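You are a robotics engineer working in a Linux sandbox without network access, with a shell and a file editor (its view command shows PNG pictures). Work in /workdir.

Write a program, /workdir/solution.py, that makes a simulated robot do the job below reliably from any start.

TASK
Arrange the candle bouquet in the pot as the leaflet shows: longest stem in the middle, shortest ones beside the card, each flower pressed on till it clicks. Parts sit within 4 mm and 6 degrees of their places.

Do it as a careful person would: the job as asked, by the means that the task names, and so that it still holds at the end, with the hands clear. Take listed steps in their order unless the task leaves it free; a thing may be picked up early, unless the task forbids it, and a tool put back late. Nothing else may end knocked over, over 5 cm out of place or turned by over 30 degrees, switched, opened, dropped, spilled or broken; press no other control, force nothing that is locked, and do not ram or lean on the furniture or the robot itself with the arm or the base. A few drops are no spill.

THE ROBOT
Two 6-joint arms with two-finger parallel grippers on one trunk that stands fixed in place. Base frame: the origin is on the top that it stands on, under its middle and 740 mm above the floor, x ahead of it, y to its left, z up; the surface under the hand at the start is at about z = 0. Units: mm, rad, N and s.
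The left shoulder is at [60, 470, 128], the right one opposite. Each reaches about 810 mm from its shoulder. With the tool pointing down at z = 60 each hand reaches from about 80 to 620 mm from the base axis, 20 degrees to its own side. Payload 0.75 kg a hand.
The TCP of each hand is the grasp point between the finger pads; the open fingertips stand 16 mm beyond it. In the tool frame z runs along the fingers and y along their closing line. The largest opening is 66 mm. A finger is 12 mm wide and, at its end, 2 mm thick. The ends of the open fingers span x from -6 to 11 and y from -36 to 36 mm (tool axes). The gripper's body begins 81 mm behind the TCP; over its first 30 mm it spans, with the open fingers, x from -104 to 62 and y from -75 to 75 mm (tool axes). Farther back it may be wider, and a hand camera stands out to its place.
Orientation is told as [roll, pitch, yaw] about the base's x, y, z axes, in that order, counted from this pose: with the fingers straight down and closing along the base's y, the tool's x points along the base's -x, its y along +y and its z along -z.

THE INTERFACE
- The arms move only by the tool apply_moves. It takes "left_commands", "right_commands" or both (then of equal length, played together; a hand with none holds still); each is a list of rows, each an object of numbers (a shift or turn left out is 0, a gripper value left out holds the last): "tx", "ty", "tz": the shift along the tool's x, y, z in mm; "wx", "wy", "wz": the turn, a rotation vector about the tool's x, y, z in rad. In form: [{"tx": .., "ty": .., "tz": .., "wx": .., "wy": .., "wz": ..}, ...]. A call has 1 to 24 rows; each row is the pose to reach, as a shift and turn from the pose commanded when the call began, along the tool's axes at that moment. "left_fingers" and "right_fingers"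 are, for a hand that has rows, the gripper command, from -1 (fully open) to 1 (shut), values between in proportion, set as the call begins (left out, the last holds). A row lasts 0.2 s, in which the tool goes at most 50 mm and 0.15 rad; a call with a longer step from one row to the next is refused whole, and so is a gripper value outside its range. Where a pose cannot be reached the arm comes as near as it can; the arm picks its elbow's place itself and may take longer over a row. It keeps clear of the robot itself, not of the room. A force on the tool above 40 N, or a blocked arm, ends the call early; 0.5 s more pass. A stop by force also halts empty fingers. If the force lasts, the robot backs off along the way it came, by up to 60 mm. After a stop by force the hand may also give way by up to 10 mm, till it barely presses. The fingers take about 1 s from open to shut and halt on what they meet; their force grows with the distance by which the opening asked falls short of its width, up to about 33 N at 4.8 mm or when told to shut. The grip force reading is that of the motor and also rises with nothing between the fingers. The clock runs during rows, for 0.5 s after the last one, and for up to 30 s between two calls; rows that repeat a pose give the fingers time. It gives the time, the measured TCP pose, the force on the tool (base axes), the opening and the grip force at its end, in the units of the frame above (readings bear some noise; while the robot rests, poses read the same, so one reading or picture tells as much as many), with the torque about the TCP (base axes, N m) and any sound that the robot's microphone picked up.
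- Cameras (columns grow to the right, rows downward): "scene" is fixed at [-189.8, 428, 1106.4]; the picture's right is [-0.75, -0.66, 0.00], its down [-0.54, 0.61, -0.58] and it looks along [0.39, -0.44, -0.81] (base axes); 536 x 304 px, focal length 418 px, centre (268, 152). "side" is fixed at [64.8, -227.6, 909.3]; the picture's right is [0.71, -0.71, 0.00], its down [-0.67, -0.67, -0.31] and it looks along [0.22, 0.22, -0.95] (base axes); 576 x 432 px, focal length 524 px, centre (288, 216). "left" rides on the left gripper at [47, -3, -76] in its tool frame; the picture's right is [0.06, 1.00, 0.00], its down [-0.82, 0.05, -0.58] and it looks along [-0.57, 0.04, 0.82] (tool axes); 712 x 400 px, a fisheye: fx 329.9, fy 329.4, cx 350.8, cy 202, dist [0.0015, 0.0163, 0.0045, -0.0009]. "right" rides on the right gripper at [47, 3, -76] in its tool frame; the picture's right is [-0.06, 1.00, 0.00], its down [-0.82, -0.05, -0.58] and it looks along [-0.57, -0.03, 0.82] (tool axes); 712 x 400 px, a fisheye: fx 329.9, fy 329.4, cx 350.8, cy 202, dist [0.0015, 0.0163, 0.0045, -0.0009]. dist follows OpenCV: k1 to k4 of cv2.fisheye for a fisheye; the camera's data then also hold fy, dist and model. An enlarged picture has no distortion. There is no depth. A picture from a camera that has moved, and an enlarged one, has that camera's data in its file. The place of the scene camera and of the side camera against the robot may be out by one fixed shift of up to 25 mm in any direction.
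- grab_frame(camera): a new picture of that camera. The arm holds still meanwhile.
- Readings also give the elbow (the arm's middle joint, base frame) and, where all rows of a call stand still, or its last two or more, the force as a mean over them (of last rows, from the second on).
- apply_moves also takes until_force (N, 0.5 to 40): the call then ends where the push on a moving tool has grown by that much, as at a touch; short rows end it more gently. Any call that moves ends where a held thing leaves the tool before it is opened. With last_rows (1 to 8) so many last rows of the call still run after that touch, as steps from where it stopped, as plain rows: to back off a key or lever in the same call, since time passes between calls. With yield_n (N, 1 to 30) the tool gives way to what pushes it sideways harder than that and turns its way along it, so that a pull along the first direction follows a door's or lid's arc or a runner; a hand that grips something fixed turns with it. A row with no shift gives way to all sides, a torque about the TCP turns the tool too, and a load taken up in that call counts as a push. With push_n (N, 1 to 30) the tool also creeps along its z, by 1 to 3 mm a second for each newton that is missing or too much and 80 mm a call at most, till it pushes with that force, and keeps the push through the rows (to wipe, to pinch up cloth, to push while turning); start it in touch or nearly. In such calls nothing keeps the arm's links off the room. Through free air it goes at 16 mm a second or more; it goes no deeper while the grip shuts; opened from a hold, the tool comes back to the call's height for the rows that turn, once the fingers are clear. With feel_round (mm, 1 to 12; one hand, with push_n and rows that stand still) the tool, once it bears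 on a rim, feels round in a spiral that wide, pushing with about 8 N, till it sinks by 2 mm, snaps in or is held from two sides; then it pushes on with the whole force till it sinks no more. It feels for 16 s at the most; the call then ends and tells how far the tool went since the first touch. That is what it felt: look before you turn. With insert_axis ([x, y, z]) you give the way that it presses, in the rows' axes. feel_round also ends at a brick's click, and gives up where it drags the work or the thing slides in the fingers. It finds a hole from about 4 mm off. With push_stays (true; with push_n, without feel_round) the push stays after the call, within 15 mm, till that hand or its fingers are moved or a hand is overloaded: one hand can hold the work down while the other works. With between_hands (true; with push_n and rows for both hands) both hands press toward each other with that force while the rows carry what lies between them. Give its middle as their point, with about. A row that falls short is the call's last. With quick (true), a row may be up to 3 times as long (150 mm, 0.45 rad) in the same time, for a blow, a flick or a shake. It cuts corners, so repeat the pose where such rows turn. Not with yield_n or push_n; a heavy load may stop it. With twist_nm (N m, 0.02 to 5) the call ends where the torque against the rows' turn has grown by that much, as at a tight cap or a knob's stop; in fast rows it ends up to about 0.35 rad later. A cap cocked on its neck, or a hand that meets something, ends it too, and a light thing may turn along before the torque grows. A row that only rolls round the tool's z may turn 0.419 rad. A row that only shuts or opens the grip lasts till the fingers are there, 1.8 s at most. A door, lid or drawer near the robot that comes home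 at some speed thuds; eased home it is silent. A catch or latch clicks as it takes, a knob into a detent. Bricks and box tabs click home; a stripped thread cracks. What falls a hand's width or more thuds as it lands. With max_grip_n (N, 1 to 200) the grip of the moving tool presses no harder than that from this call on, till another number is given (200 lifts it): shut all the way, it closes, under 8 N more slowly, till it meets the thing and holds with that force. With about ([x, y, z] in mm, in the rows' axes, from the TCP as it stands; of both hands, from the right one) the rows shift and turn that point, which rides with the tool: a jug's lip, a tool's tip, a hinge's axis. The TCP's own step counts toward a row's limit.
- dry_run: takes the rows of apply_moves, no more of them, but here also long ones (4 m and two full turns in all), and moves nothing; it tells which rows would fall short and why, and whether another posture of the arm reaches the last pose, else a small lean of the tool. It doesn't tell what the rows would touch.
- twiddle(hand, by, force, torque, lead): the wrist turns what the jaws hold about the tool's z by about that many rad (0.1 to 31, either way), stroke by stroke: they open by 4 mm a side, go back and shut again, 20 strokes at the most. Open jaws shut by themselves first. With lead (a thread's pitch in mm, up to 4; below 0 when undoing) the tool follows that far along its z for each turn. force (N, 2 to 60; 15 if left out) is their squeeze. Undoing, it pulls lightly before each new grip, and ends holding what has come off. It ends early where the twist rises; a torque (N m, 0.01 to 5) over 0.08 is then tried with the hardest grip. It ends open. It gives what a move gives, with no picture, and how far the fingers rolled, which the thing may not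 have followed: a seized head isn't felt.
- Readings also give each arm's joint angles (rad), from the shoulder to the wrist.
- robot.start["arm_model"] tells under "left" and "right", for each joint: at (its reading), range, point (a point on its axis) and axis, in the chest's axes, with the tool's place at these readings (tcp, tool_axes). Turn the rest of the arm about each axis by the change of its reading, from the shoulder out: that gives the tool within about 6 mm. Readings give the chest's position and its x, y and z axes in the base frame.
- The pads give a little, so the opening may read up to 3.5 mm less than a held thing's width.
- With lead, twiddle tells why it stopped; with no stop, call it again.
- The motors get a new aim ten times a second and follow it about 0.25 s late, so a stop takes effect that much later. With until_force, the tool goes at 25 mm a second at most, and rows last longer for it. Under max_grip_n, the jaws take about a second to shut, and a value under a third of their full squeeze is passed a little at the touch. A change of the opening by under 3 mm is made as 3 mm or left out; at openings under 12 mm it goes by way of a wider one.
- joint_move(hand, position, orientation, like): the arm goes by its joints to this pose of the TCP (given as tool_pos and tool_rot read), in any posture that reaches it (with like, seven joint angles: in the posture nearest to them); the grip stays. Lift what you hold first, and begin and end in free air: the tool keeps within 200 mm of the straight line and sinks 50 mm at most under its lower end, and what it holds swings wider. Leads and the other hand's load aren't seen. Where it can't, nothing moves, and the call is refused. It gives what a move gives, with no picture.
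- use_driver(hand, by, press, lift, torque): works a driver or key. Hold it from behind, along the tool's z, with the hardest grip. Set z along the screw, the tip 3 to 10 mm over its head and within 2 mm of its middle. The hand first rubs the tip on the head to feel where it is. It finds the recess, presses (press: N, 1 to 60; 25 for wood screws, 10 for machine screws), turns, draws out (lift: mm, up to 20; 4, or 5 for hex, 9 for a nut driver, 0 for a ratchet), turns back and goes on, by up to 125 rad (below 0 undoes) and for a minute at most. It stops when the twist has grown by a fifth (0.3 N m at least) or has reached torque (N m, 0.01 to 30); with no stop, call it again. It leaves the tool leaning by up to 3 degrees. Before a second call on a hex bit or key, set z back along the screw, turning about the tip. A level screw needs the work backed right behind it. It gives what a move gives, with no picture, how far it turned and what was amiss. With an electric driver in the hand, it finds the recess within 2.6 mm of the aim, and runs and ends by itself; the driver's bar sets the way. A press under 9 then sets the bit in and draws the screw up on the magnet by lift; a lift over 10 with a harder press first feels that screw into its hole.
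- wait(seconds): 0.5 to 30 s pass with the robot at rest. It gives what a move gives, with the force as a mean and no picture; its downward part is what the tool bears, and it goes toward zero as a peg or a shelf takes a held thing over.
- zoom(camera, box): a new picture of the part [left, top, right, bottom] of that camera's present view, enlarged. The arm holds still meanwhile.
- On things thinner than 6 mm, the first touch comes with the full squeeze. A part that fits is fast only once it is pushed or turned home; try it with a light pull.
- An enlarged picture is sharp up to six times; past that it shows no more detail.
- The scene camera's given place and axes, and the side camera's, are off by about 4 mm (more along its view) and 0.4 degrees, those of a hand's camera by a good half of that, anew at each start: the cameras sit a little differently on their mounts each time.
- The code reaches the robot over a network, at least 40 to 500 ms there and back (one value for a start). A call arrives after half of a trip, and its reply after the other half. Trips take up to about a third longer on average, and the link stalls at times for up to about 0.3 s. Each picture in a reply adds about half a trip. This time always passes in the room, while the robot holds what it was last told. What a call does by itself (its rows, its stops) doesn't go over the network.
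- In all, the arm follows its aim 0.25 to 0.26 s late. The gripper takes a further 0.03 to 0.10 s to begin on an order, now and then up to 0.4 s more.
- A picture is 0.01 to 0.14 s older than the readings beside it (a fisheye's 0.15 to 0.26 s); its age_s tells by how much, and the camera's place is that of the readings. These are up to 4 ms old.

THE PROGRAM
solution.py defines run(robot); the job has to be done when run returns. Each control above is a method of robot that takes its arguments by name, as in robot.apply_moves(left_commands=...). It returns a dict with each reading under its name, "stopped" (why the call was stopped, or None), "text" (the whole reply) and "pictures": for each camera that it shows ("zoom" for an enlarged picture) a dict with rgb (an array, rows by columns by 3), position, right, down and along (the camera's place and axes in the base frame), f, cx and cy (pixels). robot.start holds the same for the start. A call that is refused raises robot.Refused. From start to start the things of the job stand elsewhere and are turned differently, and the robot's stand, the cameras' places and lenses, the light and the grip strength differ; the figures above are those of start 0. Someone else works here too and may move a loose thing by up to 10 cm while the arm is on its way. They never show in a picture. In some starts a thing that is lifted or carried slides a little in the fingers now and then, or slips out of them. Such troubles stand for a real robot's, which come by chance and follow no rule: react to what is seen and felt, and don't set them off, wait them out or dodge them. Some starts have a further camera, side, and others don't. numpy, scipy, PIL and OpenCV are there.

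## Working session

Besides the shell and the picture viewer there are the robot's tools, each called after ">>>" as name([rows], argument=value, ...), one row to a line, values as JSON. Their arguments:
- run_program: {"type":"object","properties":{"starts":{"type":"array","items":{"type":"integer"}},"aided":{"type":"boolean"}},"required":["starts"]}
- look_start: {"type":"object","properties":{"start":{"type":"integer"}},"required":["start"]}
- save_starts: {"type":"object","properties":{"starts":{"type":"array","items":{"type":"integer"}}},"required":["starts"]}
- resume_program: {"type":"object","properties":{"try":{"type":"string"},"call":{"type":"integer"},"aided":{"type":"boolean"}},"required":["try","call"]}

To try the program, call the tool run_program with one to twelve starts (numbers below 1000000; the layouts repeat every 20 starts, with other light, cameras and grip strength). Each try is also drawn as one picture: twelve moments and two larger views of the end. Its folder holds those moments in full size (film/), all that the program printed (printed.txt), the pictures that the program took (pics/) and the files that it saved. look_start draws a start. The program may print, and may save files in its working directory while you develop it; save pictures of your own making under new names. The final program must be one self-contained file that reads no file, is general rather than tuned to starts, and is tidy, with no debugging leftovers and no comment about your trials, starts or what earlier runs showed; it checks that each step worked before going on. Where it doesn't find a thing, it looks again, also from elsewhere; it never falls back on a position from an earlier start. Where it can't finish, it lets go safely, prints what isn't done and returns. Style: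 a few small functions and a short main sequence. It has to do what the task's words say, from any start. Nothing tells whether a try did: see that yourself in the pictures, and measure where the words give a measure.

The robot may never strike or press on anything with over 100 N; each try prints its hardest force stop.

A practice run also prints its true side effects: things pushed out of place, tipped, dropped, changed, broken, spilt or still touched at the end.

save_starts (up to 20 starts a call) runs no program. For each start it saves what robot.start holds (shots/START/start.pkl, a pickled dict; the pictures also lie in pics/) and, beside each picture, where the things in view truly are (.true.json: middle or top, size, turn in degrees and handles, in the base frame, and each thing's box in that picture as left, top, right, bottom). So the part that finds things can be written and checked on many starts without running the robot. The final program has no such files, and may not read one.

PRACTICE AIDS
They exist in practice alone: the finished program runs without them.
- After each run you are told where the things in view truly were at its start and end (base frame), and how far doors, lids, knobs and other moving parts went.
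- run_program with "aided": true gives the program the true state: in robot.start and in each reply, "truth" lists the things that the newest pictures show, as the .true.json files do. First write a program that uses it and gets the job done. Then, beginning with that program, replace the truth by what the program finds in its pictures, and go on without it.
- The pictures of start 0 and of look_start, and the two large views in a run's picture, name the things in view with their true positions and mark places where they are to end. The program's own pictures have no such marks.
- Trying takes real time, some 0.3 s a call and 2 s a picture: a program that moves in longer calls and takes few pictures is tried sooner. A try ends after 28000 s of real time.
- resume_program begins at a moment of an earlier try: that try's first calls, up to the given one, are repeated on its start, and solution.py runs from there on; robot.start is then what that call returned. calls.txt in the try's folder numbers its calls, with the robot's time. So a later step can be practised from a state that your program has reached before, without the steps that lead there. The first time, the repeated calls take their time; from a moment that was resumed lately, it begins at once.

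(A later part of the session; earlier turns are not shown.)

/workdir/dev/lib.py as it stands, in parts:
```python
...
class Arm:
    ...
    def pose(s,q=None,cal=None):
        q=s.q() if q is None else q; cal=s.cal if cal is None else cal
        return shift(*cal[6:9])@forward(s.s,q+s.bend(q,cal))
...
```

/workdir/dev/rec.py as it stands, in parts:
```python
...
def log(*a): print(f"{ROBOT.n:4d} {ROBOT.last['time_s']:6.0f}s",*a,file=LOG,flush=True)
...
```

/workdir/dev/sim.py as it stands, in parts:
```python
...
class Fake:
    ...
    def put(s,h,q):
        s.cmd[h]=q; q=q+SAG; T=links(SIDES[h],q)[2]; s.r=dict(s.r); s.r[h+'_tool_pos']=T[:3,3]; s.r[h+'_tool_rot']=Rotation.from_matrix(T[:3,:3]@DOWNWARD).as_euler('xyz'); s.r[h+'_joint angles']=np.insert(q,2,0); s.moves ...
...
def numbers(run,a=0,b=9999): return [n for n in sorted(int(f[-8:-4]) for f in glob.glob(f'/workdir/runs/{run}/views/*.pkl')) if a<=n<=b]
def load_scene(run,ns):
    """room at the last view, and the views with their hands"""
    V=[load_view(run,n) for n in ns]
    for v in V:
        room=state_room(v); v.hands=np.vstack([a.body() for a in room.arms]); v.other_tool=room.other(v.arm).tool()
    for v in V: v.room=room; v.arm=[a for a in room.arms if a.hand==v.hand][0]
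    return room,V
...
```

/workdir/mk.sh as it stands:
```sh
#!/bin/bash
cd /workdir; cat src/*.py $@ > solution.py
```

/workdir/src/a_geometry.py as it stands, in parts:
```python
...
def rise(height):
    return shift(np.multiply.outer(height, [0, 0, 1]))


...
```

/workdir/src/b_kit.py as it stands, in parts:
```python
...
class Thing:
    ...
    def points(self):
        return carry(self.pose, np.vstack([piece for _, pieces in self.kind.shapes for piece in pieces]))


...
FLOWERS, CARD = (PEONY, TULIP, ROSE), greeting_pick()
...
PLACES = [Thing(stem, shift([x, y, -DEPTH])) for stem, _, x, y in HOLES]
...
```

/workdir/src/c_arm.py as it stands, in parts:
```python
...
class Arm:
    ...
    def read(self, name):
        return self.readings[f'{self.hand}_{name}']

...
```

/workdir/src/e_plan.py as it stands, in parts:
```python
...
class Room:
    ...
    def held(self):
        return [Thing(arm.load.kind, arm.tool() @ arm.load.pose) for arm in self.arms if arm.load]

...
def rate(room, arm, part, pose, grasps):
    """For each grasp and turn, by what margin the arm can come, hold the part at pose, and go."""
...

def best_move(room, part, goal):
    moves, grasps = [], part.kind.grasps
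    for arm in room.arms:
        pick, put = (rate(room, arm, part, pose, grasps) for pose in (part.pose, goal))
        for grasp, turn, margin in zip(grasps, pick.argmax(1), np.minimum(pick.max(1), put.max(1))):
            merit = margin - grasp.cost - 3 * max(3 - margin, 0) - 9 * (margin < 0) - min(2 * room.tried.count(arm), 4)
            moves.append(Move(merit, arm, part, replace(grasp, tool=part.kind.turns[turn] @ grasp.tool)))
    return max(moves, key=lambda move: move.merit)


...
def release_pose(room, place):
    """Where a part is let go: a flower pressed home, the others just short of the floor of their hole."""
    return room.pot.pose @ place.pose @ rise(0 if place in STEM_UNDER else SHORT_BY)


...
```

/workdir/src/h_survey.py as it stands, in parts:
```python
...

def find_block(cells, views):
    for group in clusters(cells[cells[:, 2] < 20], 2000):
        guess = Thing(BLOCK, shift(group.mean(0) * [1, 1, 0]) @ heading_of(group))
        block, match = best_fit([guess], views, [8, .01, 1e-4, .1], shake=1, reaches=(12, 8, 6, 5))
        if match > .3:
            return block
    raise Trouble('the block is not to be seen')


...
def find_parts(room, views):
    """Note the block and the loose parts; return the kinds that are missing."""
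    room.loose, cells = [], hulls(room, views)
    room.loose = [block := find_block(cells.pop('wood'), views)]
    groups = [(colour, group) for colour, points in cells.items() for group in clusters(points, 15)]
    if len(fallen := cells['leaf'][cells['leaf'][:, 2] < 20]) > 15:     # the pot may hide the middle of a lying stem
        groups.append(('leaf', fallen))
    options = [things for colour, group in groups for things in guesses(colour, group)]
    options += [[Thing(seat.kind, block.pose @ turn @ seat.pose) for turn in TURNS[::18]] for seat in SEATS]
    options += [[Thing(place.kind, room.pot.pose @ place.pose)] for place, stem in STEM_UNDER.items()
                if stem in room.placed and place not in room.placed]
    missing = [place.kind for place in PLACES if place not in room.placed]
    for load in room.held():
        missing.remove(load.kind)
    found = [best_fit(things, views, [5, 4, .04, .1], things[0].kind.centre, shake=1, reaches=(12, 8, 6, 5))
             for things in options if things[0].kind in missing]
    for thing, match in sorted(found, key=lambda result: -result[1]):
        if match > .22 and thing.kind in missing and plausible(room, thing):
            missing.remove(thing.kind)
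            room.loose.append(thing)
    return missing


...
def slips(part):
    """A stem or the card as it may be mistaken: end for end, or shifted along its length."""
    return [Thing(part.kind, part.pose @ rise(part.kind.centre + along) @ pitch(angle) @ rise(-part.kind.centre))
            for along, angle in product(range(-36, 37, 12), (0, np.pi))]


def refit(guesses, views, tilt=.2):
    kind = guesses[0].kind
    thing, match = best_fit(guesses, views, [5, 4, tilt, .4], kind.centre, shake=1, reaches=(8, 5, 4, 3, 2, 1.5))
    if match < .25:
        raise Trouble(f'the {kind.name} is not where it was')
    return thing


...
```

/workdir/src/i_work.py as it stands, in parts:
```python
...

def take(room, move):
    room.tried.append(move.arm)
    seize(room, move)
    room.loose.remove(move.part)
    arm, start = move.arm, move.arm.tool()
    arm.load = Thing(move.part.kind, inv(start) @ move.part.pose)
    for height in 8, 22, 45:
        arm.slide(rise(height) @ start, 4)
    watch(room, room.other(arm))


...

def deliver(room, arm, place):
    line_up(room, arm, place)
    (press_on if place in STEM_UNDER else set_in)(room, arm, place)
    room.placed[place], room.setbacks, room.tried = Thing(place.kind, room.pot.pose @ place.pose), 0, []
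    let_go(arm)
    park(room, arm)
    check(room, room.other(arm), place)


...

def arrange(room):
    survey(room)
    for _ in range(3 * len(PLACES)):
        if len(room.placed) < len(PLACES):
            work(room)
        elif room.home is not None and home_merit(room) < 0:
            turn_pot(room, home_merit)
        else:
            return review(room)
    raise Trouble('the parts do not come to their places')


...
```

```bash
cd /workdir && sed -n 1,45p dev/sim.py | cut -c1-260; cat > /tmp/c1.py <<'EOF'
exec(open('/workdir/dev/sim.py').read())
for run,ns in [('027_start92',[1548,1550]),('027_start94',[1622]),('027_start96',[1582])]:
    ns=numbers(run,0,9999)[-2:]
    room,V=load_scene(run,ns); card=[t for t in room.loose if t.kind is CARD][0]
    card.pose=refit(slips(card),V).pose; card.pose=rise(-card.points[:,2].min())@card.pose
    print(run,card.middle,card.pose[:3,2],room.pot.middle,room.loose[0].middle,room.far,room.left)
    for arm in room.arms:
        pick=rate(room,arm,card,card.pose,CARD.grasps).max(1); put=rate(room,arm,card,release_pose(room,PLACES[-1]),CARD.grasps).max(1)
        print(arm.hand,'pick',pick.round(0)); print(arm.hand,'put ',put.round(0))
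EOF
python3 /tmp/c1.py
```

```text
import glob,json,pickle,time,sys
exec(''.join(open(f).read() for f in sorted(glob.glob('/workdir/src/*.py'))))
np.set_printoptions(suppress=True,linewidth=200,precision=1)
KINDS={'long flower stem':LONG,'medium flower stem':MEDIUM,'short flower stem':SHORT,'greeting pick':CARD,'pink peony candle':PEONY,'purple tulip candle':TULIP,'yellow rose candle':ROSE,'terracotta pot':POT,'stem block':BLOCK}
def truth_things(n):
    out=[]
    for f in sorted(glob.glob(f'/workdir/shots/{n}/pics/*.true.json')):
        for t in json.load(open(f))['things']:
            if not any(t['name']==o['name'] and t['centre']==o['centre'] for o in out): out.append(t)
    return out
def as_thing(t):
    k=KINDS[t['name']]; c=np.array(t['centre']); y=np.radians(t['yaw'])
    if k is POT: return Thing(k,shift([c[0],c[1],75])@spin(y))
    if k is BLOCK: return Thing(k,shift([c[0],c[1],0])@spin(y+np.pi/2))
    if t['tilt']>45: return Thing(k,pointing(c,np.array([np.cos(y),np.sin(y),0]))@rise(-k.length/2))
    return Thing(k,shift(c)@spin(y)@rise(-k.length/2))
def make_room(n):
    rob=Fake(n); room=Room(rob)
    T=[as_thing(t) for t in truth_things(n) if t['name'] in KINDS]
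    room.pot=[t for t in T if t.kind is POT][0]; room.loose=[t for t in T if t.kind is not POT]; room.unseen=0
    room.far=max(t.middle[0]+t.kind.solids[0][0] for t in T)+10; room.left=max(t.middle[1] for t in T)+85
    return room
def load_view(run,n):
    d=pickle.load(open(f'/workdir/runs/{run}/views/{n:04d}.pkl','rb')); v=View.__new__(View); v.__dict__.update(d); v.n=n
    v.rgb=cv2.imread(f'/workdir/runs/{run}/views/{n:04d}.'+('png' if run<'015' else 'jpg'))[...,::-1]; v.tone=(tones(v.rgb)-d['white']).astype(np.float32); return v
def overlay(v,kind,pose,reach=2,im=None):
    im=v.rgb[...,::-1].copy() if im is None else im; f=edges(v,pose,kind,reach); uv=v.project(f[:,:3]); sc=v.camera['f']/carry(inv(v.pose),f[:,:3])[:,2]
    for p,r,s in zip(uv,f,sc):
        cv2.circle(im,tuple(np.round(p).astype(int)),2,(0,255,0) if np.isfinite(r[5]) else (255,0,0) if r[6] else (0,0,255),-1)
        if np.isfinite(r[5]): cv2.line(im,tuple(np.round(p).astype(int)),tuple(np.round(p+r[3:5]*r[5]*s).astype(int)),(0,255,255),1)
    return im
def sheet(ims,cols,w,out='/tmp/m.png'):
    ims=[cv2.resize(i[::-1,::-1],(w,w*i.shape[0]//i.shape[1]),interpolation=cv2.INTER_AREA) for i in ims]; h=max(i.shape[0] for i in ims); ims=[np.pad(i,((0,h-i.shape[0]),(0,0),(0,0))) for i in ims]
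    while len(ims)%cols: ims.append(ims[0]*0)
    cv2.imwrite(out,np.vstack([np.hstack(ims[i:i+cols]) for i in range(0,len(ims),cols)]))
def true_thing(v,kind,near):
    L=[t for t in v.truth if KINDS.get(t['name']) is kind]
    return as_thing(min(L,key=lambda t:norm(np.array(t['centre'])-near))) if L else None

class Fake:
    class Refused(Exception): pass
    def __init__(s,n): s.start=pickle.load(open(f'/workdir/shots/{n}/start.pkl','rb')); s.r=dict(s.start); s.r['stopped']=None; s.moves=0; s.cmd={}
    def put(s,h,q):
        s.cmd[h]=q; q=q+SAG; T=links(SIDES[h],q)[2]; s.r=dict(s.r); s.r[h+'_tool_pos']=T[:3,3]; s.r[h+'_tool_rot']=Rotation.from_matrix(T[:3,:3]@DOWNWARD).as_euler('xyz'); s.r[h+'_joint angles']=np.insert(q,2,0); s.moves+=1; return s.r
    def joint_move(s,hand,position,orientation,like): return s.put(hand,np.delete(like,2))
027_start92 [305.2 191.8   5. ] [ 0.7  0.7 -0.2] [338.2  71.4  75. ] [339.9 266.5  14. ] 440 381.2847070912345
left pick [-27.  -9. -31. -12. -35. -16. -38. -24. -41. -16. -15. -15. -15. -14. -15. -14. -16. -14. -15. -13. -12. -12. -87. -87.  -6.  -6. -21. -21. -40. -39.  -5.  -6.]
left put  [-23.   2. -18.   4.  -8.   4.   4.   4.   4.   4.   4.   4.   4.   4.   4. -12.   7.   7.   8.   8.   3. -12. -28. -28. -18. -21. -21. -21. -24. -24. -21. -16.]
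right pick [-38. -38. -35. -36. -33. -33. -26. -27. -19. -20. -17. -17. -17. -17. -17. -17. -17. -17. -17. -17. -17. -17. -42. -42. -26. -48. -21. -31. -21. -21. -21. -21.]
right put  [-17. -17. -17. -17. -17. -17.   3.   3.   3.   3.   2.  -1. -17.  -2.  -8. -13.  -1.  -4.  -4.  -5. -11. -13. -17. -17. -17. -17. -22. -22. -25. -25. -21. -17.]
027_start94 [221.7  12.    4.2] [-0.3 -0.9 -0. ] [335.  -30.5  75. ] [284.  142.1  14. ] 509.2901710944094 262.1223761891527
left pick [-29. -29. -27. -27. -25. -25. -20. -20. -17. -17. -17. -17.  -9.  -6.  -4.  -6. -17. -17.  -5.  -5.  -4.  -8. -34. -34. -22. -38. -17. -10. -47. -10. -34. -52.]
left put  [-17.   0. -17.   4. -10.   5.   4.   5.   4.   5.   5.   3. -10. -17.  -3. -13.   3.  -0. -10.  -1.  -7. -13.  -6.  -6. -17. -17. -23. -23. -26. -24. -24. -18.]
right pick [ -4. -14.  -3.  -7.  -2.  -3. -20.  -4. -10. -10.  -9. -12. -10.  -6.  -2.  -6.  -7.  -8.  -6.  -5.  -2.  -8. -74. -74. -72. -71. -68. -68. -66. -71. -10. -65.]
right put  [-23.   1. -18.   5.  -9.   5.   5.   5.   5.   5.   5.   5.   6.   6.   6. -12.   8.   8.   8.   8.   8. -12. -27. -27. -18. -21. -18. -18. -23. -23. -21. -16.]
027_start96 [292.3  17.1   4. ] [0.3 1.  0. ] [382.4 -22.5  75. ] [253.9 139.9  14. ] 505.8880580879533 270.10429877376436
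left pick [-10. -22. -51. -18.  -2.  -3. -10. -10. -16. -16. -18. -21. -23. -24. -24. -24. -17. -21. -23. -24. -24. -24. -70. -70. -68. -68. -10.  -4. -26. -25. -42. -24.]
left put  [ -6.  -2. -17.   2. -10.   3.   3.   3.   3.   3.   3.   3.   3.   3.   4. -13.   6.   6.   6.   7.   5. -13. -17. -17. -17. -17. -24. -24. -25. -26. -22. -17.]
right pick [-39. -40. -35. -36. -32. -32. -24. -24. -17. -17. -17. -17. -17. -17. -24. -25. -17. -17. -17. -17. -25. -26. -53. -53. -39. -51. -25. -45. -21. -30. -21. -21.]
right put  [-17.   1. -17.   3.  -9.   4.   4.   4.   4.   4.   4.   4.   4.   4.   5. -12.   7.   7.   7.   7.   8. -12. -28. -28. -17. -17. -17. -17. -24. -24. -21. -16.]
```

```bash
cd /workdir && python3 - <<'EOF'
import re,glob,numpy as np
rows=[]
for f in sorted(glob.glob('runs/02[2-7]_*/log.txt')):
    L=open(f).read().split('\n'); k=0; out=[]; cur=[]; name=''
    for l in L:
        if 'took gap' in l:
            if cur: rows.append((f[5:16],name,cur))
            cur=[]
        m=re.search(r'PLAN (\w+) ?\[',l)
        if m: 
            if cur: rows.append((f[5:16],name,cur)); cur=[]
            name=m[1]
        m=re.search(r'corr ([\d.]+)',l)
        if m: cur.append(float(m[1]))
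    if cur: rows.append((f[5:16],name,cur))
print(len(rows))
first=np.array([r[2][0] for r in rows]); print('first',np.percentile(first,[50,90,99,100]))
for r in rows:
    if r[2][0]>9 or len(r[2])>3 or (len(r[2])>1 and max(r[2][1:])>4.5): print(r)
EOF
grep -l "left the tool" runs/*/log.txt runs/*/printed.txt 2>/dev/null | head; grep -h "left the tool" runs/02*/log.txt | cut -c1-120 | head
```

```text
343
first [ 2.     3.68  10.472 30.2  ]
('022_start24', 'mediu', [4.3, 2.0, 10.8, 0.3, 0.2])
('022_start35', 'mediu', [3.4, 0.7, 2.9, 0.9])
('022_start35', 'mediu', [2.2, 1.1, 10.0, 0.3, 0.3])
('022_start35', 'tulip', [2.6, 1.6, 1.2, 1.1, 1.5, 1.8])
('024_start41', 'long', [5.5, 18.7, 5.6, 0.9, 1.1, 1.1, 1.6, 0.7])
('024_start49', 'long', [11.9, 0.9, 0.5])
('024_start49', 'rose', [1.8, 12.1, 1.8, 0.7, 1.1, 1.9])
('024_start49', 'rose', [1.6, 0.7, 1.5, 0.9, 1.2, 0.2])
('024_start56', 'long', [30.2])
('026_start71', 'tulip', [2.6, 4.6, 0.9])
('027_start92', 'short', [15.3, 1.1, 0.4])
('027_start97', 'short', [20.1, 8.0, 8.2, 51.9, 0.9, 1.4])
runs/024_start56/log.txt
runs/027_start94/log.txt
runs/024_start56/printed.txt
runs/027_start94/printed.txt
 251    374s   # joint_move stopped (left hand): the held thing left the tool; the commanded pose is now the measured on
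 251    374s TROUBLE stopped (left hand): the held thing left the tool; the commanded pose is now the measured one ['hov
1417   2009s   # joint_move stopped (right hand): the held thing left the tool; the commanded pose is now the measured o
1417   2009s TROUBLE stopped (right hand): the held thing left the tool; the commanded pose is now the measured one ['ho
```

```bash
cd /workdir && grep -n -B9 -A3 "corr 10.8" runs/022_start24/log.txt | sed -E "s/ +/ /g" | cut -c1-170; echo; grep -n -B7 -A3 "corr 10.0" runs/022_start35/log.txt | sed -E "s/ +/ /g"| cut -c1-170; echo; grep -n -B6 -A3 "corr 4.6" runs/026_start71/log.txt | sed -E "s/ +/ /g"| cut -c1-170; echo; ./lg 024_start56 225 252
```

```text
87- 335 497s TROUBLE no free way for the right arm ['arrange', 'survey', 'sweep', 'turn_to', 'travel']
88- 363 541s pot pot[397.0 22.3 75.0 y-2 t0.0](393 26 38 y-2 t0) [328, 332, 335, 338, 341, 345, 348, 351, 354, 358, 362]
89- 363 541s best find_placed [354, 358, 362] long [396.4 26.6 122.9 y-2 t0.8](393 30 125 y-46 t0) m0.53 d [-1.2 0.3 -1. 0. -0. 0. ]
90- 363 541s best find_placed [354, 358, 362] mediu[431.2 53.4 103.8 y-2 t0.2](428 57 106 y-64 t0) m0.51 d [-0.7 -0.2 -0.8 -0.1 -0. 0. ]
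91- 363 541s parts block[275.7 190.7 13.9 y-174 t1.4] tulip[305.2 -120.8 16.1 y79 t89.5](302 -117 17 y-98 t90) rose[227.5 -142.1 17.1 y-74 t90.8](224 -137 19 y164 t0) ros
92- 363 541s surveyed pot[397.0 22.3 75.0 y-2 t0.0](393 26 38 y-2 t0) far 469 left 309 2 cpu 32
93- 370 559s fit find_again [367, 370] pot[396.6 23.1 75.0 y-2 t0.0](393 26 38 y-2 t0) m0.80 d [-0.4 0.8 -0. 0. 0. 0.1]
94- 370 559s best measure [367, 370] mediu[365.0 56.1 163.5 y-2 t10.6](361 58 165 y45 t11) m0.72 d [-8.5 0.6 1.5 1.2 10.3 0.1]
95- 370 559s best measure [367, 370] mediu[365.0 56.1 163.6 y-2 t10.9](361 58 165 y45 t11) m0.75 d [-8.7 0.7 1.6 1.4 10.5 0.3]
96: 370 559s corr 10.8
97- 388 581s fit find_again [384, 388] pot[396.5 22.7 75.0 y-2 t0.0](393 26 38 y-2 t0) m0.82 d [-0.1 -0.4 -0. -0. 0. -0. ]
98- 388 581s best measure [384, 388] mediu[362.5 57.0 163.3 y-2 t0.3](359 60 164 y45 t1) m0.68 d [-0.4 -0.6 0.1 0.1 0. -0. ]
99- 388 581s best measure [384, 388] mediu[362.5 56.9 163.4 y-2 t0.4](359 60 164 y45 t1) m0.67 d [-0.3 -0.6 0.2 0.3 0.1 -0.1]

111- 424 667s best find_placed [416, 419, 423] mediu[417.6 -29.6 103.8 y97 t0.1](420 -28 106 y-94 t0) m0.52 d [ 0.1 1.2 -0.7 0. -0. 0. ]
112- 424 667s best find_placed [416, 419, 423] greet[491.2 13.1 76.8 y97 t0.1](187 12 38 y-84 t0) m0.14 d [-0.2 0.8 -0.2 -0. 0. 0. ]
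113- 424 667s parts block[241.6 46.6 13.4 y-174 t0.8] tulip[351.0 -207.8 16.0 y-10 t89.7](354 -208 17 y162 t90) rose[165.8 -231.1 17.3 y75 t90.8](168 -232 19 y-75 t0) ros
114- 424 667s surveyed pot[446.4 7.9 75.0 y97 t0.0](448 10 38 y97 t0) far 518 left 163 2 cpu 42
115- 431 684s fit find_again [428, 431] pot[445.5 8.2 75.0 y97 t0.0](448 10 38 y97 t0) m0.86 d [ 0.4 0.8 -0. 0. 0. -0.1]
116- 431 684s best measure [428, 431] mediu[410.3 38.5 164.6 y97 t9.7](412 39 165 y45 t10) m0.70 d [ 1.4 8.2 2.9 9. -2.2 0. ]
117- 431 684s best measure [428, 431] mediu[410.3 38.5 164.7 y96 t10.0](412 39 165 y45 t10) m0.71 d [ 2.2 8.4 3.2 9.2 -2.9 -0. ]
118: 431 684s corr 10.0
119- 440 698s fit find_again [436, 440] pot[445.4 8.2 75.0 y97 t0.0](448 10 38 y97 t0) m0.95 d [ 0.1 0.1 -0. 0. 0. -0.1]
120- 440 698s best measure [436, 440] mediu[409.9 38.3 157.5 y97 t0.6](412 39 159 y45 t1) m0.80 d [ 0.2 0.3 0.1 -0. -0.2 0. ]
121- 440 698s best measure [436, 440] mediu[410.0 38.3 157.5 y97 t0.6](412 39 159 y45 t1) m0.79 d [ 0.3 0.3 0. -0. -0.2 0.1]

185- 669 912s best in_hand [665, 669] tulip[281.7 121.6 220.0 y75 t3.1](282 116 220 y105 t2) m0.88 d [ 4. 2.3 6. -2.8 1.1 -0. ]
186- 669 912s corr 2.6
187- 672 919s settle [ 0.6 1.3 -0.1] [-0.4, 0.6, 0.7]
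188- 679 926s fit find_again [675, 679] mediu[282.1 117.1 105.0 y76 t0.4](284 112 106 y-3 t0) m0.81 d [-1.5 1.9 0.4 0.4 0.1 -0. ]
189- 679 926s best in_hand [675, 679] tulip[280.1 122.0 194.3 y76 t0.2](281 118 194 y106 t2) m0.73 d [ 2.4 3.7 0.7 0. -0. -0. ]
190- 679 926s best in_hand [675, 679] tulip[280.1 121.3 194.7 y76 t4.2](281 118 194 y106 t2) m0.78 d [ 2.9 4.6 1.1 2.6 -3.1 0. ]
191: 679 926s corr 4.6
192- 681 932s settle [-0.5 -1.1 0.6] [0.0, 0.0, 1.6]
193- 689 940s fit find_again [685, 689] mediu[283.5 116.3 104.7 y76 t0.4](284 112 106 y-3 t0) m0.83 d [-0.5 -1.3 -0.3 0.2 0.1 -0. ]
194- 689 940s best in_hand [685, 689] tulip[282.1 115.7 194.5 y75 t0.2](282 112 194 y105 t2) m0.86 d [-0.2 -0.8 0. 0. -0. 0. ]
--
316-1086 1504s fit seize [1086] greet[232.6 198.1 36.3 y107 t0.3](234 196 38 y-73 t0) m0.80 d [-0. 0. -0. -0.1 0. -0. ]
317-1089 1511s settle [-0.3 -0.9 -0.3] [0.0, -1.6, 2.7]
318-1096 1522s took gap 40.9 [1.0, -0.2, -5.0]
319-1107 1536s fit find_again [1103, 1107] pot[278.3 18.8 75.0 y128 t0.0](279 14 38 y128 t0) m0.86 d [-0.2 0.8 0. -0. 0. -0.1]
320-1107 1536s best in_hand [1103, 1107] greet[311.6 45.4 129.5 y128 t1.7](312 41 129 y128 t2) m0.39 d [ 0.1 4.9 -3.9 1.8 0.8 -0.4]
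321-1107 1536s best in_hand [1103, 1107] greet[311.5 45.5 129.5 y128 t1.7](312 41 129 y128 t2) m0.46 d [ 0.2 5. 32. 1.9 0.8 -0.5]
322:1107 1536s corr 4.6
323-1108 1540s settle [ 0.2 0.1 -2.7] [0.3, -0.5, 3.7]
324-1117 1556s fit find_again [1113, 1117] pot[278.4 18.3 75.0 y129 t0.0](279 14 38 y128 t0) m0.83 d [-0.4 0.3 0. -0. 0. 0. ]
325-1117 1556s best in_hand [1113, 1117] greet[313.7 48.4 107.5 y130 t0.6](315 44 107 y129 t1) m0.66 d [-0.2 0.6 -0.1 0.6 0.8 1.4]

241 pot pot[382.3 -21.6 75.0 y-78 t0.0](379 -23 38 y-78 t0) [206, 210, 213, 216, 219, 222, 225, 228, 231, 234, 237, 240]
241 parts block[253.8 143.6 11.2 y-166 t2.0] tulip[308.3 -147.3 17.2 y-59 t89.6](306 -147 17 y130 t90) rose[215.9 -97.8 18.3 y-143 t89.6](214 -96 19 y-96 t0) rose[111.5 -
241 surveyed pot[382.3 -21.6 75.0 y-78 t0.0](379 -23 38 y-78 t0) far 462 left 269 0 cpu 36
249 measure [245, 249] long [392.5 -12.3 188.7 y-79 t8.6](395 -9 152 y103 t18) m0.20 d [-14.5 16.8 2.6 6.7 5.6 -1. ]
249 measure [245, 249] long [398.0 -17.9 183.3 y-79 t16.7](395 -9 152 y103 t18) m0.35 d [-23.4 13.6 -0.3 1.3 16.9 -0.1]
249 corr 30.2
251 # joint_move stopped (left hand): the held thing left the tool; the commanded pose is now the measured one thud
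251 TROUBLE stopped (left hand): the held thing left the tool; the commanded pose is now the measured one ['hover', 'approach', 'travel', 'swing', 'call']
251 let go left [-3.3, 10.9, -2.1] 0.0
```

```bash
cd /workdir && python3 - <<'EOF'
import glob,pickle
last=None
for f in sorted(glob.glob('runs/027_start97/views/*.pkl')):
    d=pickle.load(open(f,'rb')); n=int(f[-8:-4])
    if 1380<n<1480:
        w=[(t['name'][:8],[round(c) for c in t['centre']],round(t['tilt'])) for t in d['truth'] if 'wick' in t['name'] or 'greet' in t['name']]
        if w: print(n,d['hand'],w)
EOF
./lg 027_start97 1415 1430; sed -n 1418,1428p runs/027_start97/calls.txt | cut -c1-160
```

```text
1381 left [('greeting', [313, 151, 38], 0)]
1385 left [('greeting', [313, 151, 38], 0), ('brass-fo', [280, 375, 45], 0), ('brass-fo', [280, 445, 45], 0)]
1389 left [('greeting', [313, 151, 38], 0), ('brass-fo', [280, 375, 45], 0)]
1391 right [('greeting', [313, 151, 38], 0), ('brass-fo', [280, 375, 45], 0)]
1395 left [('greeting', [313, 151, 38], 0), ('brass-fo', [280, 375, 45], 0), ('brass-fo', [280, 445, 45], 0)]
1397 right [('greeting', [313, 151, 38], 0), ('brass-fo', [280, 375, 45], 0), ('brass-fo', [280, 445, 45], 0)]
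1402 right [('greeting', [313, 151, 38], 0), ('brass-fo', [280, 375, 45], 0), ('brass-fo', [280, 445, 45], 0)]
1404 left [('greeting', [313, 151, 38], 0), ('brass-fo', [280, 375, 45], 0), ('brass-fo', [280, 445, 45], 0)]
1407 right [('greeting', [313, 151, 38], 0), ('brass-fo', [280, 375, 45], 0)]
1409 left [('greeting', [313, 151, 38], 0), ('brass-fo', [280, 375, 45], 0)]
1418 right [('greeting', [313, 148, 85], 1), ('brass-fo', [280, 375, 45], 0)]
1427 left [('greeting', [268, 358, 2], 90), ('brass-fo', [258, 327, 5], 94), ('brass-fo', [280, 445, 45], 0)]
1430 left [('greeting', [268, 358, 2], 90), ('brass-fo', [258, 327, 5], 94), ('brass-fo', [280, 445, 45], 0)]
1433 left [('greeting', [268, 358, 2], 90), ('brass-fo', [258, 327, 5], 94)]
1436 left [('greeting', [268, 358, 2], 90), ('brass-fo', [258, 327, 5], 94)]
1439 left [('greeting', [268, 358, 2], 90), ('brass-fo', [258, 327, 5], 94)]
1443 left [('greeting', [268, 358, 2], 90), ('brass-fo', [258, 327, 5], 94)]
1447 right [('greeting', [268, 358, 2], 90), ('brass-fo', [280, 445, 45], 0), ('brass-fo', [258, 327, 5], 94)]
1450 right [('greeting', [268, 358, 2], 90), ('brass-fo', [280, 445, 45], 0), ('brass-fo', [258, 327, 5], 94)]
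1453 right [('greeting', [268, 358, 2], 90), ('brass-fo', [280, 445, 45], 0), ('brass-fo', [258, 327, 5], 94)]
1456 right [('greeting', [268, 358, 2], 90), ('brass-fo', [280, 445, 45], 0), ('brass-fo', [258, 327, 5], 94)]
1459 right [('greeting', [268, 358, 2], 90), ('short wi', [-112, -248, 35], 0), ('brass-fo', [280, 445, 45], 0), ('short wi', [-112, -324, 35], 0)]
1462 right [('greeting', [268, 358, 2], 90), ('brass-fo', [280, 445, 45], 0), ('brass-fo', [258, 327, 5], 94)]
1466 left [('greeting', [268, 358, 2], 90), ('brass-fo', [258, 327, 5], 94)]
1469 left [('greeting', [268, 358, 2], 90), ('brass-fo', [258, 327, 5], 94)]
1472 left [('greeting', [268, 358, 2], 90), ('brass-fo', [258, 327, 5], 94), ('brass-fo', [280, 445, 45], 0)]
1475 left [('greeting', [268, 358, 2], 90), ('brass-fo', [258, 327, 5], 94)]
1478 left [('greeting', [268, 358, 2], 90), ('brass-fo', [258, 327, 5], 94)]
1418 took gap 41.1 [0.8, -1.3, -5.5]
1419 # DROP travel greet[352.5 224.5 292.5 y-71 t14.1](355 219 292 y-69 t14)
1420 # apply_moves None thud
1422 TROUBLE let go on purpose ['hover', 'approach', 'travel', '<lambda>', '_drop']
1422 SURVEY
1418 1902.6 s grab_frame
1419 1904.5 s joint_move
1420 1905.5 s wait
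1421 1905.6 s grab_frame
1422 1907.8 s joint_move
1423 1908.8 s wait
1424 1908.9 s grab_frame
1425 1911.0 s joint_move
1426 1912.0 s wait
1427 1912.1 s grab_frame
1428 1913.2 s joint_move
```

```bash
cd /workdir && ./mk.sh && (python3 -m pyflakes solution.py 2>&1 | head; python3 -m pycodestyle --max-line-length=130 solution.py 2>&1 | head -20); awk '{l=length($0); if(l>120) c++; if(l>m) m=l} END{print "max",m,"over120",c, "lines", NR}' solution.py; python3 - <<'EOF'
import ast,re,collections
s=open('/workdir/solution.py').read(); t=ast.parse(s)
words=collections.Counter(re.findall(r'\w+',s))
for n in ast.walk(t):
    if isinstance(n,(ast.FunctionDef,ast.ClassDef)) and words[n.name]<2: print('unused',n.name)
    if isinstance(n,ast.Name) and isinstance(n.ctx,ast.Store) and words[n.id]<2: print('unused',n.id)
    if isinstance(n,ast.alias) and words[(n.asname or n.name)]<2: print('unused import',n.name)
    if isinstance(n,ast.FunctionDef):
        body=' '.join(ast.unparse(b) for b in n.body)
        for a in n.args.args:
            if a.arg!='self' and not re.search(r'\b'+a.arg+r'\b',body): print('unused arg',n.name,a.arg)
F=[(n.end_lineno-n.lineno+1,n.name) for n in ast.walk(t) if isinstance(n,ast.FunctionDef)]
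print(len(F),sorted(F)[::-1][:10])
print('no docstring:',[n.name for n in ast.walk(t) if isinstance(n,ast.FunctionDef) and not ast.get_docstring(n) and n.end_lineno-n.lineno>5])
EOF
grep -n "truth\|open(\|pickle\|print(" solution.py
```

```text
python3.13: No module named pyflakes
python3.13: No module named pycodestyle
max 127 over120 17 lines 1546
144 [(30, 'fit'), (24, 'turn_to'), (23, 'rate'), (23, 'calibrate'), (22, 'work'), (22, 'outline'), (22, 'hulls'), (21, 'survey'), (21, 'find_parts'), (21, 'detour')]
no docstring: ['stem', 'best_move', 'find_block', 'take', 'deliver', 'arrange', 'run', '__init__', '__init__', '__init__', 'misfit']
1506:        print(f'Trouble: {trouble}.')
1546:    print('The bouquet is finished.' if finished else f"Not done: {', '.join(undone)}.")
```

```bash
cd /workdir && ./lg 027_start81 | grep -v snap | awk '$1<1000' | cut -c1-140; python3 - <<'EOF'
import glob,pickle
last=None
for f in sorted(glob.glob('runs/027_start81/views/*.pkl')):
    d=pickle.load(open(f,'rb')); n=int(f[-8:-4])
    w=[([round(c) for c in t['centre']],round(t['yaw'])) for t in d['truth'] if 'pot' in t['name']]
    if w and w!=last: print(n,d['hand'],w); last=w
EOF
```

```text
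0 # DROPS {'medium stem': 'travel', 'peony': 'travel', 'rose': 'travel', 'greeting pick': 'over'}
129 PLAN long [311.8 190.7 83.6 y3 t2.4](313 191 86 y-107 t2) left merit 9.0 tilt 45 z 93 w 7 0 
191 CHECK 0 1.6 [-0.5 0.5 -1.5] true 0.7 t0
202 PLAN mediu[294.4 135.7 65.4 y9 t0.7](296 135 67 y-107 t0) left merit 7.5 tilt 55 z 50 w 7 2 
225 # DROP travel mediu[407.4 24.9 230.1 y-169 t26.9](409 25 232 y-81 t27)
226 # apply_moves None thud, thud
228 TROUBLE let go on purpose ['hover', 'approach', 'travel', '<lambda>', '_drop']
278 PLAN mediu[253.2 208.1 64.9 y-0 t0.9](255 207 67 y-107 t0) right merit 6.4 tilt 45 z 69 w 7 1 
341 CHECK 1 1.2 [-0.2 0.4 -1.1] true 1.0 t0
352 PLAN mediu[379.4 -69.6 6.4 y-102 t87.2](380 -72 6 y-13 t88) right merit -1.6 tilt 90 z 77 w 7 2 
427 CHECK 2 1.3 [ 0.2 0.1 -1.3] true 1.0 t0
437 PLAN short[237.1 152.9 47.3 y71 t0.9](238 152 48 y-107 t0) left merit 7.3 tilt 45 z 43 w 7 4 
499 CHECK 4 0.7 [-0.1 0.2 -0.6] true 0.6 t0
510 PLAN short[194.8 226.3 45.2 y2 t0.6](197 225 48 y-108 t0) left merit 5.2 tilt 45 z 43 w 7 3 
574 CHECK 3 0.4 [-0.2 0.3 -0.2] true 0.6 t0
586 PLAN peony[464.8 -55.2 19.5 y-0 t0.0](464 -58 20 y18 t0) right merit 8.4 tilt 20 z 26 w 47 5 
609 # DROP travel peony[461.9 -173.4 282.9 y125 t1.7](462 -176 283 y12 t2)
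610 # apply_moves None thud
612 TROUBLE let go on purpose ['hover', 'approach', 'travel', '<lambda>', '_drop']
666 PLAN peony[537.1 -143.5 18.6 y9 t153.0](536 -147 19 y-144 t158) right merit -4.7 tilt 140 z 12 w 47 5 RELAY [ 132.9 -203.3 25.
704 TROUBLE the peony is not where it was ['attempt', 'arrange', 'work', 'inspect', 'watch']
756 PLAN peony[102.3 -170.6 18.5 y159 t153.1](101 -169 18 y17 t158) right merit 1.5 tilt 100 z 14 w 47 5 
829 TROUBLE the peony does not click ['attempt', 'arrange', 'work', 'deliver', 'press_on']
898 PLAN peony[196.4 -166.6 18.5 y108 t153.2](196 -167 19 y158 t158) left merit 2.6 tilt 120 z 19 w 47 5 
979 CHECK 5 3.4 [ 3. -0.8 -1.3] true 4.0 t1
993 PLAN tulip[406.3 -132.9 16.6 y-104 t89.8](405 -135 17 y-15 t90) right merit 6.8 tilt 60 z 18 w 33 6 
5 left [([315, -18, 38], -176)]
494 right [([315, -19, 38], -176)]
570 right [([315, -19, 38], -175)]
836 left [([282, -20, 38], -171)]
```

```bash
cd /workdir && ./lg 027_start81 756 836 | cut -c1-150; sed -n 800,836p runs/027_start81/calls.txt | cut -c1-60 | tr '\n' ';'
```

```text
756 refit [746, 751, 756] peony[102.3 -170.6 13.9 y159 t153.1](101 -169 18 y17 t158) m0.82 d [-8.8 0.6 -2.7 -0.4 33.1 1.1]
756 PLAN peony[102.3 -170.6 18.5 y159 t153.1](101 -169 18 y17 t158) right merit 1.5 tilt 100 z 14 w 47 5 
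763 seize [763] peony[101.4 -170.6 17.5 y159 t153.1](101 -169 18 y17 t158) m0.79 d [-0.2 0.4 1.3 -0. 0. -0. ]
765 settle [-1.7 0.7 -0.3] [-1.4, 1.1, 2.5]
769 seize [769] peony[101.4 -170.2 16.6 y159 t153.1](101 -169 18 y17 t158) m0.78 d [ 0.3 -0.4 0.9 -0. 0. -0. ]
771 settle [-0.1 0.5 -0.5] [-0.3, -0.1, 2.8]
778 took gap 45.0 [0.3, 2.1, -5.3]
798 find_again [794, 798] long [313.9 -22.2 123.4 y-175 t0.6](315 -23 125 y-89 t0) m0.86 d [ 0.1 0.9 -0.1 0.2 0.2 -0. ]
798 in_hand [794, 798] peony[316.2 -22.5 247.6 y-175 t0.7](318 -24 251 y-24 t48) m0.60 d [-0.8 -0.9 -4.4 -0. -0. -0. ]
798 in_hand [794, 798] peony[317.5 -21.8 247.8 y-176 t8.2](318 -24 251 y-24 t48) m0.69 d [-4.1 -3.4 -4. -5.6 5.7 0.1]
798 corr 2.5
799 settle [ 0.7 0.1 -2.3] [0.3, 0.8, 3.0]
807 find_again [803, 807] long [314.1 -22.2 123.4 y-175 t0.4](315 -23 125 y-89 t0) m0.87 d [-0.5 0.1 -0. 0.1 0.2 -0. ]
807 in_hand [803, 807] peony[314.7 -22.0 225.1 y-175 t0.5](317 -23 229 y-24 t48) m0.67 d [-0. -0. -0.6 0. -0. 0. ]
807 in_hand [803, 807] peony[315.3 -21.9 225.5 y-175 t5.5](317 -23 229 y-24 t48) m0.68 d [ 1.2 0.1 -0.1 0.6 -5.1 0. ]
807 corr 0.3
811 settle [-0.2 -0.7 -1.2] [0.7, -1.6, 2.5]
820 lower [ 1.9 -0.6 1.7] [2.0, 2.5, 13.7] gap 45.0
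829 lower [-0.5 -1.2 -6.7] [7.2, -0.1, 3.1] gap 45.5
829 TROUBLE the peony does not click ['attempt', 'arrange', 'work', 'deliver', 'press_on']
830 SURVEY
800 1128.5 s wait;801 1128.6 s zoom;802 1131.1 s apply_moves;803 1133.3 s apply_moves;804 1135.5 s apply_moves;805 1137.7 s apply_moves;806 1138.7 s apply_moves;807 1139.7 s apply_moves;808 1140.6 s apply_moves;809 1141.6 s apply_moves;810 1142.6 s apply_moves;811 1143.6 s apply_moves;812 1144.6 s apply_moves;813 1145.6 s apply_moves;814 1146.6 s apply_moves;815 1147.6 s apply_moves;816 1148.7 s apply_moves;817 1149.9 s apply_moves;818 1151.0 s apply_moves;819 1152.2 s apply_moves;820 1153.4 s apply_moves;821 1154.6 s apply_moves;822 1155.8 s apply_moves;823 1157.0 s apply_moves;824 1160.2 s apply_moves;825 1162.7 s joint_move;826 1164.5 s joint_move;827 1166.4 s joint_move;828 1168.6 s joint_move;829 1169.7 s wait;830 1169.8 s grab_frame;831 1171.4 s joint_move;832 1172.5 s wait;833 1172.6 s grab_frame;834 1175.5 s joint_move;835 1176.5 s wait;836 1176.6 s grab_frame;
```

```bash
cd /workdir && python3 - <<'EOF'
import re
def sub(f,a,b):
    s=open(f).read(); assert s.count(a)==1,(f,a,s.count(a)); open(f,'w').write(s.replace(a,b))
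sub('src/h_survey.py',"""    for load in room.held():
        missing.remove(load.kind)
""","""    for kind in {load.kind for load in room.held()} & set(missing):
        missing.remove(kind)
""")
sub('src/h_survey.py',"def find_block(cells, views):\n","def find_block(cells, views):\n    \"\"\"The block, from the cells that look like wood.\"\"\"\n")
sub('src/e_plan.py',"def best_move(room, part, goal):\n","def best_move(room, part, goal):\n    \"\"\"The arm and the grasp that suit both taking the part and setting it down at goal.\"\"\"\n")
sub('src/i_work.py',"def take(room, move):\n","def take(room, move):\n    \"\"\"Grip the part and lift it straight up.\"\"\"\n")
sub('src/i_work.py',"def deliver(room, arm, place):\n","def deliver(room, arm, place):\n    \"\"\"Put the load in its place, let go, and see that it stays there.\"\"\"\n")
sub('src/i_work.py',"def arrange(room):\n","def arrange(room):\n    \"\"\"Look at the table, and do what is left to do.\"\"\"\n")
EOF
ls; ls runs | head -30 | tr '\n' ' '; ls /tmp/*.png 2>/dev/null | head -30; ls runs/001*/pics 2>/dev/null | head -20
```

```text
dev
lg
log.txt
mk.sh
old
pics
runs
shots
solution.py
src
start0
002_start3 003_start3 004_start3 005_start3 005_start5 006_start3 007_start3 008_start3 009_start3 010_start3 011_start3 012_start3 013_start3 014_start0 014_start11 014_start15 014_start18 014_start4 014_start7 015_start0 015_start10 015_start3 015_start5 016_start0 017_start0 017_start10 017_start3 017_start5 018_start10 019_start15 /tmp/m.png
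/tmp/m1.png
/tmp/m2.png
/tmp/m3.png
```

```bash
cd /workdir && ls pics | head; ls runs/002_start3/pics | tr '\n' ' ' | cut -c1-900; echo; ls runs/003_start3/pics | tr '\n' ' ' | cut -c1-400; python3 - <<'EOF'
import cv2,glob,numpy as np
fs=sorted(glob.glob('/workdir/runs/002_start3/pics/*zoom*.png'))[:8]
ims=[cv2.resize(cv2.imread(f),(320,240)) for f in fs]
while len(ims)%4: ims.append(ims[0]*0)
if ims: cv2.imwrite('/tmp/m.png',np.vstack([np.hstack(ims[i:i+4]) for i in range(0,len(ims),4)])); print(fs)
EOF
```

```text
000_left.json 000_left.png 000_right.json 000_right.png 000_scene.json 000_scene.png 000_side.json 000_side.png 002_side.json 002_side.png 003_scene.json 003_scene.png 004_zoom.json 004_zoom.png 005_zoom.json 005_zoom.png 006_zoom.json 006_zoom.png 007_zoom.json 007_zoom.png 

000_left.json 000_left.png 000_right.json 000_right.png 000_scene.json 000_scene.png 000_side.json 000_side.png 003_right.json 003_right.png 004_zoom.json 004_zoom.png 006_right.json 006_right.png 007_zoom.json 007_zoom.png 010_right.json 010_right.png 011_zoom.json 011_zoom.png 013_right.json 013_right.png 014_zoom.json 014_zoom.png 016_right.json 016_right.png 017_zoom.json 017_zoom.png 019_righ
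['/workdir/runs/002_start3/pics/004_zoom.png', '/workdir/runs/002_start3/pics/005_zoom.png', '/workdir/runs/002_start3/pics/006_zoom.png', '/workdir/runs/002_start3/pics/007_zoom.png']
```

View /tmp/m.png

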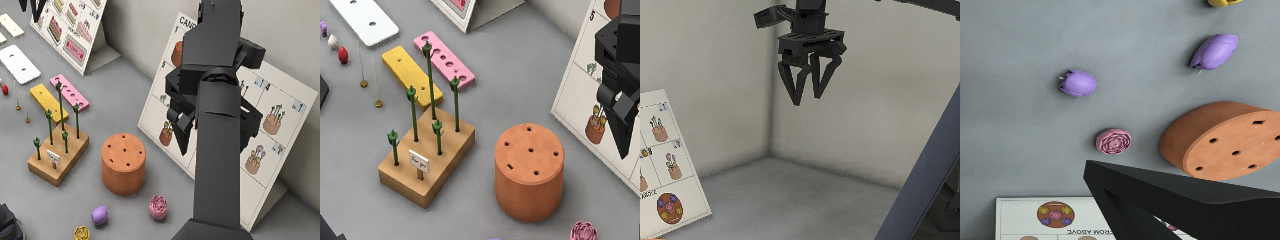

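```bash
cd /workdir && python3 - <<'EOF'
import cv2,glob,numpy as np
best=[]
for f in glob.glob('/workdir/runs/00[3-6]_start*/pics/*.png'):
    im=cv2.imread(f); g=cv2.cvtColor(im,cv2.COLOR_BGR2GRAY); e=(cv2.Canny(g,80,160)>0).mean()
    if 'zoom' in f: best.append((e,f))
best.sort(reverse=True); print([b[1][14:] for b in best[:4]])
ims=[cv2.imread(f) for _,f in best[:2]]; h=600
cv2.imwrite('/tmp/m.png',np.hstack([cv2.resize(i,(h*i.shape[1]//i.shape[0],h))[::-1,::-1] for i in ims]))
EOF
```

```text
['003_start3/pics/024_zoom.png', '006_start3/pics/013_zoom.png', '003_start3/pics/011_zoom.png', '006_start3/pics/026_zoom.png']
```

View /tmp/m.png

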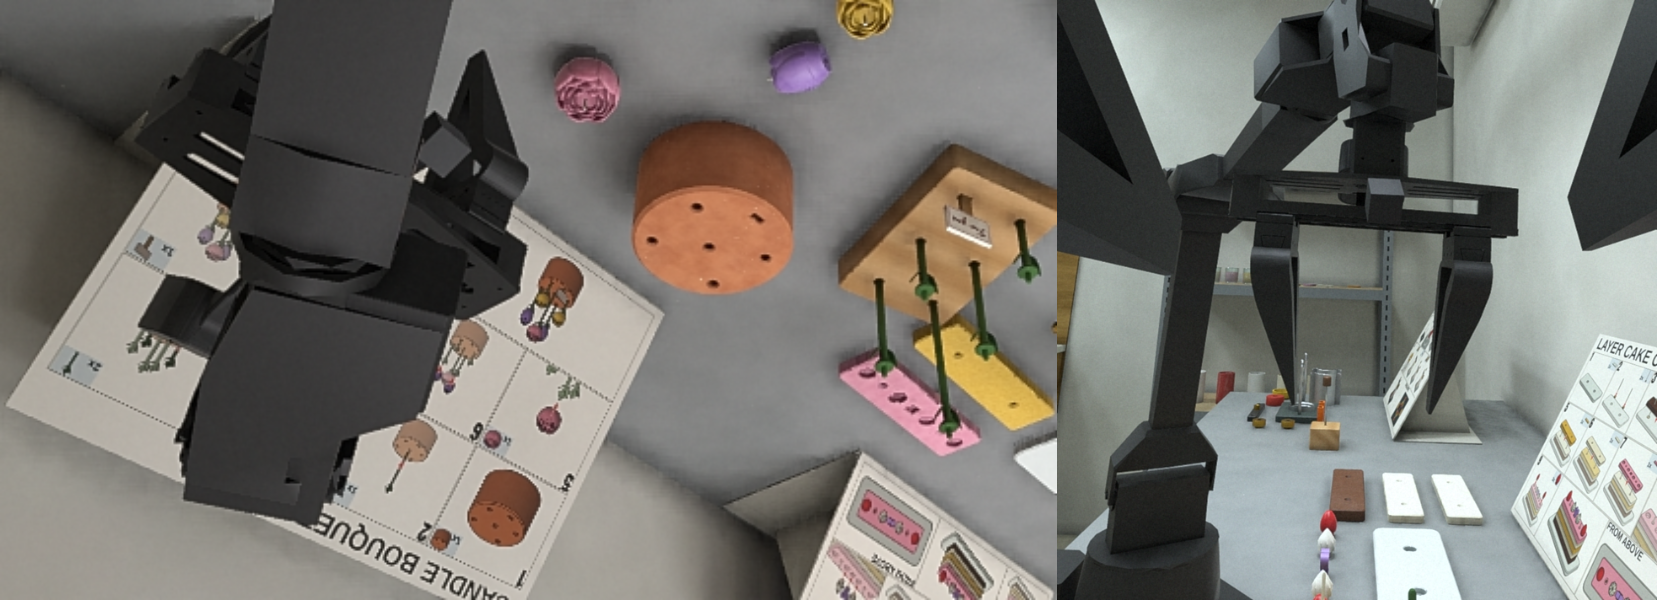

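```bash
cd /workdir && python3 - <<'EOF'
import cv2,glob,pickle,numpy as np,re
best={}
for run in sorted(glob.glob('runs/02[2-7]_*')):
    lay=int(run.split('start')[1])%20
    for f in sorted(glob.glob(run+'/views/*.pkl'))[:140]:
        d=pickle.load(open(f,'rb'))
        for t in d['truth'] or []:
            if t['name']=='leaflet' and t['centre'][0]>480 and abs(t['centre'][1])<200 and 'box' in t:
                b=t['box']; b=b if isinstance(b,list) else list(b.values())[0]
                if d['camera'].get('model')!='fisheye': continue
                l,tp,r,bt=[int(v) for v in b]
                im=cv2.imread(f[:-3]+'jpg')[max(tp,0):bt,max(l,0):r]
                if im.size==0: continue
                s=((im.min(2)>130)).sum()*(cv2.Canny(im,80,160)>0).mean()
                if s>best.get(lay,(0,))[0]: best[lay]=(s,im,f)
print(sorted(best))
ims=[]
for k in sorted(best):
    im=best[k][1][::-1,::-1]; sc=min(380/im.shape[1],290/im.shape[0]); im=cv2.resize(im,None,fx=sc,fy=sc,interpolation=cv2.INTER_CUBIC)
    im=np.pad(im,((0,292-im.shape[0]),(0,382-im.shape[1]),(0,0))); cv2.putText(im,str(k),(5,25),0,.9,(0,0,255),2); ims.append(im)
while len(ims)%5: ims.append(ims[0]*0)
cv2.imwrite('/tmp/m.png',np.vstack([np.hstack(ims[i:i+5]) for i in range(0,len(ims),5)]))
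EOF
```

```text
[]Traceback (most recent call last):
  File "<stdin>", line 22, in <module>
    return _nx.concatenate(arrs, 0, dtype=dtype, casting=casting)
           ~~~~~~~~~~~~~~~^^^^^^^^^^^^^^^^^^^^^^^^^^^^^^^^^^^^^^^
ValueError: need at least one array to concatenate
```

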